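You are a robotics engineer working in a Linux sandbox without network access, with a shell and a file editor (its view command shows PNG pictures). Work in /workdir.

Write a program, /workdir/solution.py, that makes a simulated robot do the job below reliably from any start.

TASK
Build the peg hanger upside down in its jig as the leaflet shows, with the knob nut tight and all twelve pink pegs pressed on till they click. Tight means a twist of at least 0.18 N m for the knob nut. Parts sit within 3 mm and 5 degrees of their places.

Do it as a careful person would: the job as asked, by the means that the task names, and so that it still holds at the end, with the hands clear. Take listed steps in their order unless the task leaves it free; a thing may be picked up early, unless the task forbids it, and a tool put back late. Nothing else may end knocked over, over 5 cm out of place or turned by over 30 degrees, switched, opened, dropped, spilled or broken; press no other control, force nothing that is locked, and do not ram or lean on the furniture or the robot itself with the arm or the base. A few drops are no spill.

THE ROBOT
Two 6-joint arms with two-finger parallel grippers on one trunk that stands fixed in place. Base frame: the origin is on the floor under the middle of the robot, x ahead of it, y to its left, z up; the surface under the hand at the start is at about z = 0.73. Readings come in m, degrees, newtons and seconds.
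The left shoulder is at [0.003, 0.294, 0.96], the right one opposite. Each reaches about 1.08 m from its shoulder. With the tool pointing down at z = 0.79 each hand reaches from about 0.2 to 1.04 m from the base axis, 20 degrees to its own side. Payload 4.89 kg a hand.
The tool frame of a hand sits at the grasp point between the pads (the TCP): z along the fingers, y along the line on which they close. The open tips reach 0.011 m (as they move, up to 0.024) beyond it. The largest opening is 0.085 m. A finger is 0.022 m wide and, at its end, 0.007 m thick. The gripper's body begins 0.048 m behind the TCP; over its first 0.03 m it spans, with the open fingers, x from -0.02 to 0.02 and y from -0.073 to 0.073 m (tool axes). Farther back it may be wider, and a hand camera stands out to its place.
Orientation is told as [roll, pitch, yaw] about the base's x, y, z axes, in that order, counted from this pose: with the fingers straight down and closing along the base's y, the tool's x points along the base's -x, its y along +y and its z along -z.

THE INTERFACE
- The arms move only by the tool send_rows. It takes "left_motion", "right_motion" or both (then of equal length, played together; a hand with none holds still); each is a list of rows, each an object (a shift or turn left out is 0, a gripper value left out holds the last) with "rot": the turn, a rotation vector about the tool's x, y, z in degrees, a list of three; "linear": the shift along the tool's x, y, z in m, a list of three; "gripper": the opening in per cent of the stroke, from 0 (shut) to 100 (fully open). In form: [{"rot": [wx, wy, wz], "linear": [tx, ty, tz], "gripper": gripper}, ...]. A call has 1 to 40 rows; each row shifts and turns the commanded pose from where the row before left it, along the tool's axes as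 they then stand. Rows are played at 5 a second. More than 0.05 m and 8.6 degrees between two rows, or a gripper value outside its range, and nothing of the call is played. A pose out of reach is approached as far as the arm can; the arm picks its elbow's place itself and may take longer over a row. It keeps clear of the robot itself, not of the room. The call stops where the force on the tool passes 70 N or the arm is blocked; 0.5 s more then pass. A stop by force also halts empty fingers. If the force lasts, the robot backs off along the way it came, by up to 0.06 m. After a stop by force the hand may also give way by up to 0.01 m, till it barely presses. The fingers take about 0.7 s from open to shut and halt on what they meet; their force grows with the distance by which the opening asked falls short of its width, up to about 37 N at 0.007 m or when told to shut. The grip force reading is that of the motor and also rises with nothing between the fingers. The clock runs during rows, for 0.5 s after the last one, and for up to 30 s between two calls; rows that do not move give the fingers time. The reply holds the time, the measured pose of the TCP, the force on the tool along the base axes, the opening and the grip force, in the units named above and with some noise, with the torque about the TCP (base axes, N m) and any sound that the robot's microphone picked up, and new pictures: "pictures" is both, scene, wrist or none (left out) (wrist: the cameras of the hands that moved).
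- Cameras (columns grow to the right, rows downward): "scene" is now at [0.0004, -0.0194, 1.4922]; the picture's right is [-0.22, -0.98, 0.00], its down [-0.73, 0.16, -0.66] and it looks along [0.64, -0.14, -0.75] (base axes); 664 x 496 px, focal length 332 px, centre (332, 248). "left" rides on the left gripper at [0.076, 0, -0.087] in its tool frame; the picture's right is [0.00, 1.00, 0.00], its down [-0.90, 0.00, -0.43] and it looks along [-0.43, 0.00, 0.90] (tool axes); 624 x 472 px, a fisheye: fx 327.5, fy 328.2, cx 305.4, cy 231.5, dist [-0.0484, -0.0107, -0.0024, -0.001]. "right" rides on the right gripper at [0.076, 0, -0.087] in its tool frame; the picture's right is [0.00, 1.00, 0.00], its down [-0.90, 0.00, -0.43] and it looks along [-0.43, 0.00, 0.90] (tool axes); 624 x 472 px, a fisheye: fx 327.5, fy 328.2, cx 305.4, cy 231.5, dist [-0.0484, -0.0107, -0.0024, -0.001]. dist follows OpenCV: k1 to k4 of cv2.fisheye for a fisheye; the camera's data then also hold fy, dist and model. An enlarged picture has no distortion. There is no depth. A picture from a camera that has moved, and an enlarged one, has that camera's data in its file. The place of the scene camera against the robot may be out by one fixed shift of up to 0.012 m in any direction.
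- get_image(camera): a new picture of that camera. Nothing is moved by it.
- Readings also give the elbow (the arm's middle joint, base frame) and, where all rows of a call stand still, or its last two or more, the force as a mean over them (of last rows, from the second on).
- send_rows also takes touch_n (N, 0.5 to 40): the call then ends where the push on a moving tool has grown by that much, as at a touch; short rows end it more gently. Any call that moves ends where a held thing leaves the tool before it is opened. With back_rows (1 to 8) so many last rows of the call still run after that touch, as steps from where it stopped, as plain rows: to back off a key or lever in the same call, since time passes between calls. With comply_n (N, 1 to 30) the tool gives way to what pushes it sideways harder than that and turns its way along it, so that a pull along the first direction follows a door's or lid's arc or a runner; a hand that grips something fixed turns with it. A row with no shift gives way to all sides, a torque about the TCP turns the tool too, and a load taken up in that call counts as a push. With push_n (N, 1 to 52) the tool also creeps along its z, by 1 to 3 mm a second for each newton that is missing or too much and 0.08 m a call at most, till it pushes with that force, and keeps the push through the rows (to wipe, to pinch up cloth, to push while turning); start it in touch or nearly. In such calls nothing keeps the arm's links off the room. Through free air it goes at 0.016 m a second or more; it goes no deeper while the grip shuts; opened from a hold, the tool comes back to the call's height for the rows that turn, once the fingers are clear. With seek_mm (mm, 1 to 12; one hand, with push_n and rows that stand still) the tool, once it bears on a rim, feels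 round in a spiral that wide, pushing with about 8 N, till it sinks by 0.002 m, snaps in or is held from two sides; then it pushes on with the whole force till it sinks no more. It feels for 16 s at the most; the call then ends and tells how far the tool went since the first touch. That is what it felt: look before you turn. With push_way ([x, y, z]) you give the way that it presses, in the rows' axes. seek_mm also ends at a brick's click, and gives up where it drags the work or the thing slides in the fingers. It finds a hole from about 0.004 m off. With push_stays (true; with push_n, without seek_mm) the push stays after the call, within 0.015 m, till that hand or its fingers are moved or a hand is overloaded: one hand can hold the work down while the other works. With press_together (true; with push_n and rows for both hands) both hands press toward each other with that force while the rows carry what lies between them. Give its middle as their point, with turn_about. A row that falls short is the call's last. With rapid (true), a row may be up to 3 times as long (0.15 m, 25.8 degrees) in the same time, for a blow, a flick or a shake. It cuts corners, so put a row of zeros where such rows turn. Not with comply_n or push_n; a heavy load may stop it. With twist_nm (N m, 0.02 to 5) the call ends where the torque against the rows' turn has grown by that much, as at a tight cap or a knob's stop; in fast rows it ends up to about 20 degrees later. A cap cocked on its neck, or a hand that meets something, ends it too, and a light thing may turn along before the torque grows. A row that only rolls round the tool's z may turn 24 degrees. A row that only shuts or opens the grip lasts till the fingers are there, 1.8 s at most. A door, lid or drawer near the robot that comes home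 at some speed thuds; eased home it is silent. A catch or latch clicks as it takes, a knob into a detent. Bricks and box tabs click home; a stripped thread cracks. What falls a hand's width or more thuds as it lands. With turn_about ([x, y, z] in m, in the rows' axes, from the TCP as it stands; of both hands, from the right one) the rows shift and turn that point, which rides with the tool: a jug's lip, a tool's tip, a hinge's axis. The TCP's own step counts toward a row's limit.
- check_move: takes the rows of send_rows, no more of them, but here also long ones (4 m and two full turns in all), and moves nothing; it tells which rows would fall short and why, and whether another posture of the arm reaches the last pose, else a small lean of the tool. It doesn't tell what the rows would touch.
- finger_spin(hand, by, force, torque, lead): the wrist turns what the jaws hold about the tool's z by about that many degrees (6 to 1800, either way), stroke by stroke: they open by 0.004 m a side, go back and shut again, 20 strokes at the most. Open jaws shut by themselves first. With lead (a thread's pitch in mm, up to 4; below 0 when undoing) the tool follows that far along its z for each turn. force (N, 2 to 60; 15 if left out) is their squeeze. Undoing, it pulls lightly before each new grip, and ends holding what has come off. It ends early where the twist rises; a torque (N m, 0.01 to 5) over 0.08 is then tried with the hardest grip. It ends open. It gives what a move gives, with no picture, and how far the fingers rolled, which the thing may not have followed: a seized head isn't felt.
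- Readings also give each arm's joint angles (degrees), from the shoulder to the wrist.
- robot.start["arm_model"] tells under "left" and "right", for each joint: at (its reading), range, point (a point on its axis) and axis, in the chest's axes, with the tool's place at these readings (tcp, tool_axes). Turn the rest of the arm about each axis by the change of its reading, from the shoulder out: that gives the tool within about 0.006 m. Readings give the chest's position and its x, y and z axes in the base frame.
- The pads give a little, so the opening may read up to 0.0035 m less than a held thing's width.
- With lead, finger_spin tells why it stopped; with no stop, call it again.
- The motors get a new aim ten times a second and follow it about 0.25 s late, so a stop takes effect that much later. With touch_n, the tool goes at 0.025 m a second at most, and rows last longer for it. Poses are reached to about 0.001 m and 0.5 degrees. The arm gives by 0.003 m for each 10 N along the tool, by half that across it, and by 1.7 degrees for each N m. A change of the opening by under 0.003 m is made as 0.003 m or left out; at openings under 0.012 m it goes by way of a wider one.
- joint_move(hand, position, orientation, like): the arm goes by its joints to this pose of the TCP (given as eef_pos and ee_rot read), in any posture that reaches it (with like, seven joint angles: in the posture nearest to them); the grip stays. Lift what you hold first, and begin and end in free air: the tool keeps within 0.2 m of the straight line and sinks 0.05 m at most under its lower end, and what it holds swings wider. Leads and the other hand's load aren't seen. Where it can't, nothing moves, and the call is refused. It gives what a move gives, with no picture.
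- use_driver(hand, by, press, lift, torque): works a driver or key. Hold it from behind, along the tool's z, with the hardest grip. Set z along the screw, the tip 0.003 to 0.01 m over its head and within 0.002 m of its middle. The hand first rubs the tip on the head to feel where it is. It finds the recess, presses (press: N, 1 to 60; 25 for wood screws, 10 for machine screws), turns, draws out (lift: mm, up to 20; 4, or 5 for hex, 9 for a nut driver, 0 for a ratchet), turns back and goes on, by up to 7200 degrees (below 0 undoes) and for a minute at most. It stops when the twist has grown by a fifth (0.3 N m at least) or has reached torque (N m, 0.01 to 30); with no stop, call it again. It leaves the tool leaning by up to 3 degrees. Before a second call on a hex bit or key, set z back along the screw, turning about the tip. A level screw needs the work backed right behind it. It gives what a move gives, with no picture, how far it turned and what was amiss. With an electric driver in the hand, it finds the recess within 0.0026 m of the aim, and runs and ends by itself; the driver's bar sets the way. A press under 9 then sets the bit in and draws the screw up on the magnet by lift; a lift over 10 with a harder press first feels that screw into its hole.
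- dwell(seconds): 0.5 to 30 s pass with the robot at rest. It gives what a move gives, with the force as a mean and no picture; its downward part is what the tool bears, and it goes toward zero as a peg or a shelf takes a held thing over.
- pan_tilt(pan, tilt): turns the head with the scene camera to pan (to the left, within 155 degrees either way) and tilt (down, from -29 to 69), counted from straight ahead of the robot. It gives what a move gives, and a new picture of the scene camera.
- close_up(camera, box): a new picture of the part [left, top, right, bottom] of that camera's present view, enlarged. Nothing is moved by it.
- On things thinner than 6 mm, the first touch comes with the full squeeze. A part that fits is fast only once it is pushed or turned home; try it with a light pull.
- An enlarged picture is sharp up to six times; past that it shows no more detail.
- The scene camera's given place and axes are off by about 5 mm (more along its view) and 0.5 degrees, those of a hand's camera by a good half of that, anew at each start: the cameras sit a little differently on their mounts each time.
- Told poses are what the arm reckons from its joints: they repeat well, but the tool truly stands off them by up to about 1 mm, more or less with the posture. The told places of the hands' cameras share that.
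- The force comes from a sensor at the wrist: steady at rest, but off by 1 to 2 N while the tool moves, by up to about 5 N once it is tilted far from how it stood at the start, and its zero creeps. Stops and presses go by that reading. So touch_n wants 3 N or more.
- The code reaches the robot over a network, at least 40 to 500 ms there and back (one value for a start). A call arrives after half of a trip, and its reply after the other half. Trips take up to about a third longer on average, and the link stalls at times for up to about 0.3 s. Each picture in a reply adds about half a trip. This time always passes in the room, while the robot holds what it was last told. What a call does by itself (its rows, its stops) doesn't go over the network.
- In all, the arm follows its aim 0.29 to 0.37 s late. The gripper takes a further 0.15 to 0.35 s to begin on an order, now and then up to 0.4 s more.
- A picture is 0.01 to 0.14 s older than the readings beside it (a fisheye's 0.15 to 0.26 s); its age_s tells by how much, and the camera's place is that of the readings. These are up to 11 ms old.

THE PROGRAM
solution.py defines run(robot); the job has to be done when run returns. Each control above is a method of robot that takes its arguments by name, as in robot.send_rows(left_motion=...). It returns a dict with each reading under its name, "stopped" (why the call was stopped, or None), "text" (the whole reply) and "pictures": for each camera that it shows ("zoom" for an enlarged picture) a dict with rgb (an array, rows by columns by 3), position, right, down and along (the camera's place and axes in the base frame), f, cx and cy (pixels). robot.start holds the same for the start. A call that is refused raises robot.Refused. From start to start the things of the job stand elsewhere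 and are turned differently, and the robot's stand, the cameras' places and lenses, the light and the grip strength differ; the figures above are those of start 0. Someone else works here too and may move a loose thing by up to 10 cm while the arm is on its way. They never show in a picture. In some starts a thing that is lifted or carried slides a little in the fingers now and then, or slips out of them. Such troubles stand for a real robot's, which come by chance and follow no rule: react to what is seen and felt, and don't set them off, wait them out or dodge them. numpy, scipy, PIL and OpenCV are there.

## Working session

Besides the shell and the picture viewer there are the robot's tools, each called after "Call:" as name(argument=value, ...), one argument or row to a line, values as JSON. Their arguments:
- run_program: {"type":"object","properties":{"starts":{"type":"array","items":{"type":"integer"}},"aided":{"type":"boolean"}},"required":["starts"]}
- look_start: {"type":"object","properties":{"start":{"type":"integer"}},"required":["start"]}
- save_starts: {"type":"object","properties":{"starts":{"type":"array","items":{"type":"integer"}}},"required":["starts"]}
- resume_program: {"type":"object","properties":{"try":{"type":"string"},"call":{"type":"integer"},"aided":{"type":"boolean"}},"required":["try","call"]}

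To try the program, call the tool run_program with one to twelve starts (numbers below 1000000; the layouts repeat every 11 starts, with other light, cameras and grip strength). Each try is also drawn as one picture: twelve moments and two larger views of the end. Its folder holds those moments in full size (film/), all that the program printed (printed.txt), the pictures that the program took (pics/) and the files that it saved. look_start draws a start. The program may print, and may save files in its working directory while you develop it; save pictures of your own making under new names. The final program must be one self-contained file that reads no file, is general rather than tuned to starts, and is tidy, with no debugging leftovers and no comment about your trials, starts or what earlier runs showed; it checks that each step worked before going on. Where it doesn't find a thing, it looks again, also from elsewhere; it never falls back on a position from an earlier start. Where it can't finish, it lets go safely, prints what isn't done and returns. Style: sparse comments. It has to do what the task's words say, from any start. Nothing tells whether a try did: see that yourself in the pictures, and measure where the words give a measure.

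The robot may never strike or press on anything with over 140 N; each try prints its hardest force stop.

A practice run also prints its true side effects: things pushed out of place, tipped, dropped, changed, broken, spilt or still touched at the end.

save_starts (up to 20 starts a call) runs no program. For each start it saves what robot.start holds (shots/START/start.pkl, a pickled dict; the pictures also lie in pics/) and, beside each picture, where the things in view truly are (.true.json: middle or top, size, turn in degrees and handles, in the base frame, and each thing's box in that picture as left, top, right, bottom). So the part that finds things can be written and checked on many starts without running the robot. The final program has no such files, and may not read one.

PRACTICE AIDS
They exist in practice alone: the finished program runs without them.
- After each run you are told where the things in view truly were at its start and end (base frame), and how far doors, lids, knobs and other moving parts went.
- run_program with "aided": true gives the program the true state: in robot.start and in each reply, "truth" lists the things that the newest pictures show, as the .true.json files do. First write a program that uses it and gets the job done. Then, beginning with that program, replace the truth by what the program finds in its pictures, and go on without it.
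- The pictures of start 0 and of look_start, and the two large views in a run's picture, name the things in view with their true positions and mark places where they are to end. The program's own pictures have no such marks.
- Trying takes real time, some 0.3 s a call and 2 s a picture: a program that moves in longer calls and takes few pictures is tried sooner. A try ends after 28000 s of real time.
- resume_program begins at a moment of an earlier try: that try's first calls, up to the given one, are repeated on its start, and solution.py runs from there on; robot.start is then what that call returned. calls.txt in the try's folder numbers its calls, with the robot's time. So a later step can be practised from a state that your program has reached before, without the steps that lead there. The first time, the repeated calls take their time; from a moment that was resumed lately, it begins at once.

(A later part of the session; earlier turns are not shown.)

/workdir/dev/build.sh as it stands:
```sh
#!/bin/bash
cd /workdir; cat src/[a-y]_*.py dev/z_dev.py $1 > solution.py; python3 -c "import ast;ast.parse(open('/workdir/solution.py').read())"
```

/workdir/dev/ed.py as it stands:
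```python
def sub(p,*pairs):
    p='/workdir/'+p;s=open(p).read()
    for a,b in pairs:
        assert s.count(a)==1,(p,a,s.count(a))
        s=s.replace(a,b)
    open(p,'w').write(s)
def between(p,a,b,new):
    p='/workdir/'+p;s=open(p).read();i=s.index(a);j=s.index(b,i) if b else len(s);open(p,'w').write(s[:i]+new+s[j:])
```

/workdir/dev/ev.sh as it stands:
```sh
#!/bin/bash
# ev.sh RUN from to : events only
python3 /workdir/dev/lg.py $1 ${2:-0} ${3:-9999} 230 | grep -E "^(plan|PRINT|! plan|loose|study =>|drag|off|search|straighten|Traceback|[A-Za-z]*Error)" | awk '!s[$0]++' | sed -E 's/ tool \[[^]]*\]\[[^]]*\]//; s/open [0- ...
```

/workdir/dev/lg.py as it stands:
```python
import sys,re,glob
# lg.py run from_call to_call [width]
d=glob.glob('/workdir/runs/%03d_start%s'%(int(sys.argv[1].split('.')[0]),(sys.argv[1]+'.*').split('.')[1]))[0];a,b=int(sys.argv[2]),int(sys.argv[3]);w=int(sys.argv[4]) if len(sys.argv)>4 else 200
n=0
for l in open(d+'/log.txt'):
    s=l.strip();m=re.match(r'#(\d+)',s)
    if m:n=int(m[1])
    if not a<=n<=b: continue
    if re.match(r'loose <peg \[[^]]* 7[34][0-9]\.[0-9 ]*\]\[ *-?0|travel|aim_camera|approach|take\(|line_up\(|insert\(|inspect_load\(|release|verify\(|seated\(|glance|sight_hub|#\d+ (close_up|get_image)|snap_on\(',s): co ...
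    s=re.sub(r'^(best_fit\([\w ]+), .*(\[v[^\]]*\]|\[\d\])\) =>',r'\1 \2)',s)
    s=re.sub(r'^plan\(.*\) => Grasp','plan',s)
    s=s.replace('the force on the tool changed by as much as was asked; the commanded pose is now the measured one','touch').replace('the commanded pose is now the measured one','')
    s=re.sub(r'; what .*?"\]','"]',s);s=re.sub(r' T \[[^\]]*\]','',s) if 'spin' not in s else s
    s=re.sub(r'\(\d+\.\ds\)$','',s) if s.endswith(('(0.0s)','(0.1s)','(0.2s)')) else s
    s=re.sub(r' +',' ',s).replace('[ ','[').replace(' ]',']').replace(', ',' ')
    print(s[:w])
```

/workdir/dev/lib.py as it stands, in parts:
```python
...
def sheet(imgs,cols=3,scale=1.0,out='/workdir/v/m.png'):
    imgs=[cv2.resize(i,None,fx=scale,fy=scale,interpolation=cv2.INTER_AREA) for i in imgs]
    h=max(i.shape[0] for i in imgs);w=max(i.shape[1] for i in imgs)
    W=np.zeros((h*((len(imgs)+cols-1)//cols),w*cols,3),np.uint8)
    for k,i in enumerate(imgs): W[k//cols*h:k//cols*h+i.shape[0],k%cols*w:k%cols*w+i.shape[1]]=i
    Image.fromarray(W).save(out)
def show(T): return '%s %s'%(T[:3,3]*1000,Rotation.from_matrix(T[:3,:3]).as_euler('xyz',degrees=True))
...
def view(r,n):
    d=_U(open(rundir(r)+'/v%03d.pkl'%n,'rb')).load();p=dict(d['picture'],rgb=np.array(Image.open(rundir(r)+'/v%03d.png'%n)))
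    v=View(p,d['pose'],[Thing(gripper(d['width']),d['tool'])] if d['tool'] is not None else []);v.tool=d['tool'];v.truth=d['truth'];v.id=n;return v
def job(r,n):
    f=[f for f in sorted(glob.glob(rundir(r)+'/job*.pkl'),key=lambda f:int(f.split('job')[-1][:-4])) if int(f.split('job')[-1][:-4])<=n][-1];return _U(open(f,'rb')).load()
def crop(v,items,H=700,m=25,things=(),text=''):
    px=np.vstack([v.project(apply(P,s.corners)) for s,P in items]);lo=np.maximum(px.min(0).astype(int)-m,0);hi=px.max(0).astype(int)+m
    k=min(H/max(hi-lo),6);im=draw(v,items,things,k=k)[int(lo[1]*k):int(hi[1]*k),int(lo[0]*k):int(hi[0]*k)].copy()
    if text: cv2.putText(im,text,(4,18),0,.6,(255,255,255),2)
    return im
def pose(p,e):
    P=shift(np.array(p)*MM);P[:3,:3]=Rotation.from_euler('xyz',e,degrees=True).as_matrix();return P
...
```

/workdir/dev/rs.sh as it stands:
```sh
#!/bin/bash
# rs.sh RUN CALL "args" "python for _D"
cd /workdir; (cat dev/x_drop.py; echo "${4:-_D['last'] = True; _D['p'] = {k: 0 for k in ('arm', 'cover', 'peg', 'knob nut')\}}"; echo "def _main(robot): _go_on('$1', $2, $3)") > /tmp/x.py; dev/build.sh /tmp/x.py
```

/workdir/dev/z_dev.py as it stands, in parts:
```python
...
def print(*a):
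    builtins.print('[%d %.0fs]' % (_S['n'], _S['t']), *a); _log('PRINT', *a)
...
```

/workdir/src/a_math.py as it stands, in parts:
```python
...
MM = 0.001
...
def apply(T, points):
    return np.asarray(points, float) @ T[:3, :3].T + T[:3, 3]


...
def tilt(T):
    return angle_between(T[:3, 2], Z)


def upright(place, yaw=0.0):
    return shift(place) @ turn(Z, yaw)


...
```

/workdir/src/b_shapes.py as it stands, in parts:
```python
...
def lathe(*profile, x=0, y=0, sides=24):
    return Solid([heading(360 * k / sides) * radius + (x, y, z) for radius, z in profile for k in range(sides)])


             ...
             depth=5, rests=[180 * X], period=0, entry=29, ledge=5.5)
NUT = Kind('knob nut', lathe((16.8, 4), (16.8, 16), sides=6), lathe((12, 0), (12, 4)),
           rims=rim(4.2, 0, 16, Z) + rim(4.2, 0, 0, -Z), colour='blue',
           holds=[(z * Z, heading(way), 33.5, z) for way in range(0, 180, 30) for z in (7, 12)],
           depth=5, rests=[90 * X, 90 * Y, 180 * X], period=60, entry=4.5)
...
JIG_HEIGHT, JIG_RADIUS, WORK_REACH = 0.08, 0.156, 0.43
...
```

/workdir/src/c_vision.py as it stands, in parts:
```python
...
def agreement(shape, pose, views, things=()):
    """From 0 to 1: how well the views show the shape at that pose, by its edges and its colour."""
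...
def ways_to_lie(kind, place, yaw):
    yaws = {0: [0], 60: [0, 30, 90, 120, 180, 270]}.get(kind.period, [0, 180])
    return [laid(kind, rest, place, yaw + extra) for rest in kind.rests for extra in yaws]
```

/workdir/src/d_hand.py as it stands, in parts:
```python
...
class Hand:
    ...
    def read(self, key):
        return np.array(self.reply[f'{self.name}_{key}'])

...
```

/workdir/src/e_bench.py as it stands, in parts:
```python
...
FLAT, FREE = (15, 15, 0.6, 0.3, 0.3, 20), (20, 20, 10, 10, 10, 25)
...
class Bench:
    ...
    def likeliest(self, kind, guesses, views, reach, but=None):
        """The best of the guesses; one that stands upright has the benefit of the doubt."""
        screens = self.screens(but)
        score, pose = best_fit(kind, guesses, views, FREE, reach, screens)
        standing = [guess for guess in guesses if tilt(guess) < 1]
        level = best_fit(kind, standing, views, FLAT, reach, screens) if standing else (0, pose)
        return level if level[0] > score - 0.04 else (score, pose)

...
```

```bash
cd /workdir && python3 dev/lg.py 22 165 182 190 | grep -E "best_fit|study"; python3 - <<'E'
exec(open('dev/lib.py').read())
vs=[view(22,n) for n in (174,176,178)]
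up=pose([398.4,-500.4,726.1],[0,0,-45.4]);dn=pose([398.4,-500.4,746],[180,0,-45.4])
sheet([crop(v,[(NUT,dn)],H=330) for v in vs]+[cv2.resize(v.rgb,(400,int(400*v.rgb.shape[0]/v.rgb.shape[1]))) for v in vs])
E
```

```text
best_fit(knob nut [v168 v170 v172]) [0.8811 [398. -500.7 743.8][-179.1 -3.1 15.2]] (2.6s)
best_fit(knob nut [v168 v170 v172]) [0.8408 [398.5 -499.3 727.9][-0.1 0. 14.]] (0.6s)
study(<knob nut [398. -500.7 743.8][-179.1 -3.1 15.2]>)
best_fit(knob nut [v174 v176 v178]) [0.8795 [398.7 -500.9 725.6][2. -1.8 -105.6]] (2.4s)
best_fit(knob nut [v174 v176 v178]) [0.866 [398.4 -500.4 726.1][-0.1 -0. -45.4]] (0.5s)
study => 0.866 (3.1s)
best_fit(knob nut [v180]) [0.829 [397.7 -499.8 726.1][-0.1 -0.1 -45.1]] 
```

View /workdir/v/m.png

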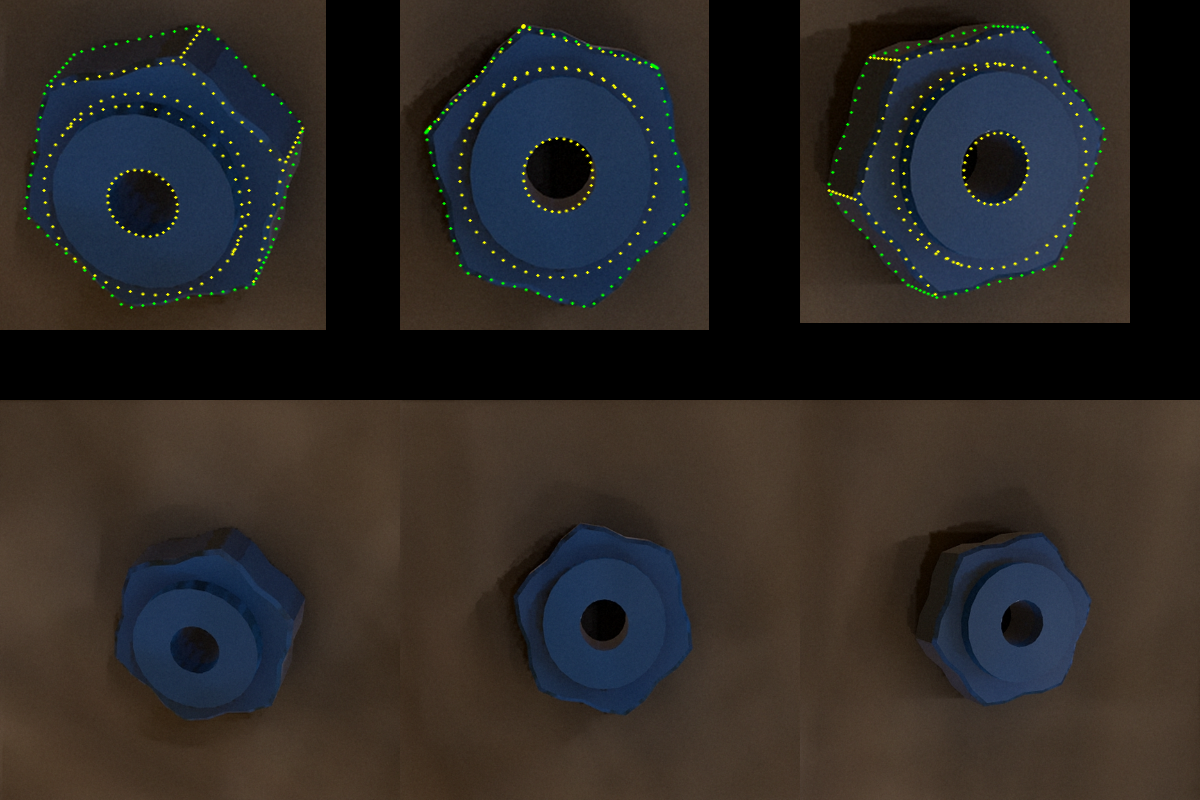

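```bash
cd /workdir && python3 - <<'E'
exec(open('dev/ed.py').read())
sub('src/b_shapes.py',('lathe((12, 0), (12, 4)),\n','lathe((11, 0), (11, 4)),\n'))
sub('src/e_bench.py',('''        """The best of the guesses; one that stands upright has the benefit of the doubt."""
        screens = self.screens(but)
        score, pose = best_fit(kind, guesses, views, FREE, reach, screens)
        standing = [guess for guess in guesses if tilt(guess) < 1]
        level = best_fit(kind, standing, views, FLAT, reach, screens) if standing else (0, pose)
''','''        """The best of the guesses. In doubt, a part rests on the bench or on the jig, and stands upright."""
        def judge(shape, pose, *seen):
            gaps = apply(pose, shape.corners)[:, 2].min() - self.frame[2, 3] - np.array([0, JIG_HEIGHT])
            return agreement(shape, pose, *seen) - np.interp(abs(gaps).min(), (MM, 4 * MM), (0, 0.08))

        screens = self.screens(but)
        score, pose = best_fit(kind, guesses, views, FREE, reach, screens, judge)
        standing = [guess for guess in guesses if tilt(guess) < 1]
        level = best_fit(kind, standing, views, FLAT, reach, screens, judge) if standing else (0, pose)
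'''))
exec(open('dev/lib.py').read())
bf=best_fit
def best_fit(*a,**k):
    r=bf(*a,**k);print('   ',round(r[0],3),show(r[1]));return r
for run,ns,pl in((22,(174,176,178),(398.4,-500.4,727)),(22,(168,170,172),(398.4,-500.4,729.5)),('19.8',(156,158,160),(432,-419,730))):
    J=job(run,ns[0]);J.loose=[];vs=[view(run,n) for n in ns]
    s,P=J.likeliest(NUT,ways_to_lie(NUT,np.array(pl)*MM,0),vs,10*MM);print(run,s,show(P))
E
cat dev/sv.py; ls runs/022_start9/job*
```

```text
    0.909 [ 398.39 -500.37  745.83] [179.39   0.23  14.63]
    0.804 [ 398.37 -500.44  726.1 ] [   0.08   -0.06 -165.4 ]
22 0.9086285348823394 [ 398.39 -500.37  745.83] [179.39   0.23  14.63]
    0.902 [ 398.62 -500.2   744.84] [ 179.69   -0.08 -164.09]
    0.828 [ 398.49 -499.26  728.01] [   0.04   -0.08 -105.54]
22 0.9023419356459118 [ 398.62 -500.2   744.84] [ 179.69   -0.08 -164.09]
    0.852 [ 432.04 -418.47  732.17] [-0.77 -5.12 95.21]
    0.851 [ 432.1  -419.46  731.  ] [ 0.06 -0.05 35.05]
19.8 0.8505683764971421 [ 432.1  -419.46  731.  ] [ 0.06 -0.05 35.05]
# replays the two first surveys of runs offline
exec(open('/workdir/dev/lib.py').read())
import re
for r in sys.argv[1:]:
    J=oldjob(r,60);J.loose=[];J.rack=[]
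    for s in J.seats: s.filled=False
    t=time.time();L=open(rundir(r)+'/log.txt').read()
    ns=[int(n) for n in re.findall(r'#(\d+) get_image',L)[:6]]
    for k,side in enumerate((-1,1)):
        V=[view(r,n) for n in ns[3*k:3*k+3]]
        class H:
            def __init__(s,v): s.look=lambda:v
        J.circle=lambda *a:[H(v) for v in V]
        J.survey(apply(J.frame,(0.02,0.27*side,0)))
        if k==0: sc=[max(agreement(p.shape,p.pose,[v],J.screens(p)) for v in V) for p in J.loose]
    pegs=J.stock(PEG)
    err=np.array([apply(inv(J.hub.pose@turn(Z,-bearing(J.hub.pose[:,0]))),p.pose[:3,3]) for p in pegs])*1000
    err[:,0]=wrap(err[:,0]+20,70);err[:,1]=wrap(err[:,1]+203,46);err[:,2]+=70
    print(r,[len(J.stock(k)) for k in(ARM,COVER,NUT,PEG)],'min single %.2f'%min(sc),'peg err',abs(err).max(0),'yaw',max(abs(wrap(bearing(p.pose[:,0])-90,180)) for p in pegs).round(),'tilt',max(tilt(p.pose) for p in J.loose).round(1),'%.0fs'%(time.time()-t),flush=True)
runs/022_start9/job126.pkl
runs/022_start9/job135.pkl
runs/022_start9/job142.pkl
runs/022_start9/job155.pkl
runs/022_start9/job157.pkl
runs/022_start9/job165.pkl
runs/022_start9/job172.pkl
runs/022_start9/job195.pkl
```

```bash
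cd /workdir; sed -n '171,173p' runs/022_start9/calls.txt | cut -c1-150; dev/rs.sh 022_start9 172 "False, 2" "_limit(6); _D.update(last=True, p={'arm':0,'cover':0,'knob nut':0,'peg':0})"
```

```text
171 420.6 s send_rows
172 421.0 s get_image
173 429.1 s send_rows
```

Call:
resume_program(
  try="022_start9",
  call=172,
  aided=true,
)

```text
start 9: the program ran to its end; ended at 575 s after 55 calls; force stops 0; side effects: none; picture: runs/023_start9/film.png
truly, at the start (base frame, m): hanger arm middle [0.411, 0.06, 0.739], turned -9.0 degrees; hanger arm middle [0.404, 0.135, 0.739], turned 21.0 degrees; hanger arm middle [0.537, 0.234, 0.739], turned 6.0 degrees; hanger arm middle [0.581, 0.065, 0.739], turned 5.0 degrees; hanger arm middle [0.611, 0.117, 0.739], turned 7.0 degrees; hanger arm middle [0.641, 0.169, 0.739], turned -5.0 degrees; hub cover middle [0.412, -0.319, 0.738], turned -92.0 degrees; knob nut middle [0.43, -0.425, 0.738], turned -67.0 degrees; hanger peg middle [0.5, -0.343, 0.771], turned -90.0 degrees; hanger peg middle [0.5, -0.389, 0.771], turned -90.0 degrees; hanger peg middle [0.5, -0.435, 0.771], turned -90.0 degrees; hanger peg middle [0.5, -0.481, 0.771], turned -90.0 degrees; hanger peg middle [0.57, -0.343, 0.771], turned -90.0 degrees; hanger peg middle [0.57, -0.389, 0.771], turned -90.0 degrees; hanger peg middle [0.57, -0.435, 0.771], turned -90.0 degrees; hanger peg middle [0.57, -0.481, 0.771], turned -90.0 degrees
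truly, at the end (base frame, m): hanger arm middle [0.594, -0.183, 0.819], turned -29.0 degrees; hanger arm middle [0.594, -0.098, 0.819], turned 30.0 degrees; hanger arm middle [0.447, -0.098, 0.819], turned 150.0 degrees; hanger arm middle [0.52, -0.056, 0.819], turned 90.0 degrees; hanger arm middle [0.52, -0.226, 0.819], turned -89.0 degrees; hanger arm middle [0.446, -0.183, 0.819], turned -150.0 degrees; hub cover middle [0.52, -0.14, 0.83], turned -82.0 degrees; knob nut middle [0.52, -0.141, 0.854], turned 0.0 degrees; hanger peg middle [0.5, -0.343, 0.771], turned -90.0 degrees; hanger peg middle [0.5, -0.389, 0.771], turned -90.0 degrees; hanger peg middle [0.5, -0.435, 0.771], turned -90.0 degrees; hanger peg middle [0.5, -0.481, 0.771], turned -90.0 degrees; hanger peg middle [0.57, -0.343, 0.771], turned -90.0 degrees; hanger peg middle [0.57, -0.389, 0.771], turned -90.0 degrees; hanger peg middle [0.57, -0.435, 0.771], turned -90.0 degrees; hanger peg middle [0.57, -0.481, 0.771], turned -90.0 degrees
[227 575s] end, cpu 14
```

```bash
cd /workdir; dev/ev.sh 23 | head -40
```

```text
study => 0.9156 (3.3s)
plan(right <knob nut [398.4 -500.3 745.4][-179.6 -0.7 -104.8]> lean 46 aside [0. 0. 22.] -> spot [395.7 135.7 743.9][90. 60. 90.]) (1.3s)
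plan(right <knob nut [398.4 -501.1 745.5][-179.8 -0.5 -105.4]> lean 46 aside [0. 0. 22.] -> spot [410.6 131.7 743.9][90. 60. -120.]) (1.3s)
study => 0.9187 (3.3s)
plan(right <knob nut [412.7 133.2 745.9][90.5 52. -119.7]> lean 47 aside [0. 0. 22.] -> spot [610.6 116.7 729.4][0. 0. 60.]) (0.8s)
plan(right <knob nut [413.1 132.9 746.3][90.3 52.1 -119.7]> lean 47 aside [0. 0. 22.] -> spot [610.6 116.7 729.4][0. 0. 150.]) (0.7s)
plan(left <knob nut [610.6 116.7 729.4][0. 0. 150.]> lean 0 aside [0. 0. 22.] -> seat [520. -140.1 845.9][0. 0. 120.1]) 
plan(left <knob nut [609.7 117.3 729.9][0. -0.1 150.]> lean 0 aside [0. 0. 22.] -> seat [520. -140.1 845.9][0. 0. 120.1]) 
off [-0.5 0.5 0.9][1.2 -0.3 29.9] TRUE err [-0.6 1. 0.8] tilt 0/1.2
off [-0.6 -0.6 0.6][0.4 -0.2 30.2] TRUE err [-0.2 0.1 0.4] tilt 0/0.4
PRINT end cpu 14
```

```bash
cd /workdir && python3 dev/sv.py 19.4 19.8 19.9 16.5 16.6 16.10 && dev/build.sh
```

```text
19.4 [6, 1, 1, 12] min single 0.85 peg err [0.5  0.23 1.04] yaw 2.0 tilt 0.5 37s
19.8 [6, 1, 1, 12] min single 0.77 peg err [0.66 0.98 2.36] yaw 7.0 tilt 0.6 21s
19.9 [6, 1, 1, 12] min single 0.83 peg err [0.66 0.47 1.53] yaw 5.0 tilt 0.7 22s
16.5 [6, 1, 1, 12] min single 0.81 peg err [0.87 0.53 1.04] yaw 6.0 tilt 0.6 26s
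16.6 [6, 1, 1, 12] min single 0.83 peg err [0.65 0.82 1.97] yaw 5.0 tilt 0.6 20s
16.10 [6, 1, 1, 12] min single 0.72 peg err [1.83 1.01 9.19] yaw 21.0 tilt 0.7 49s
```

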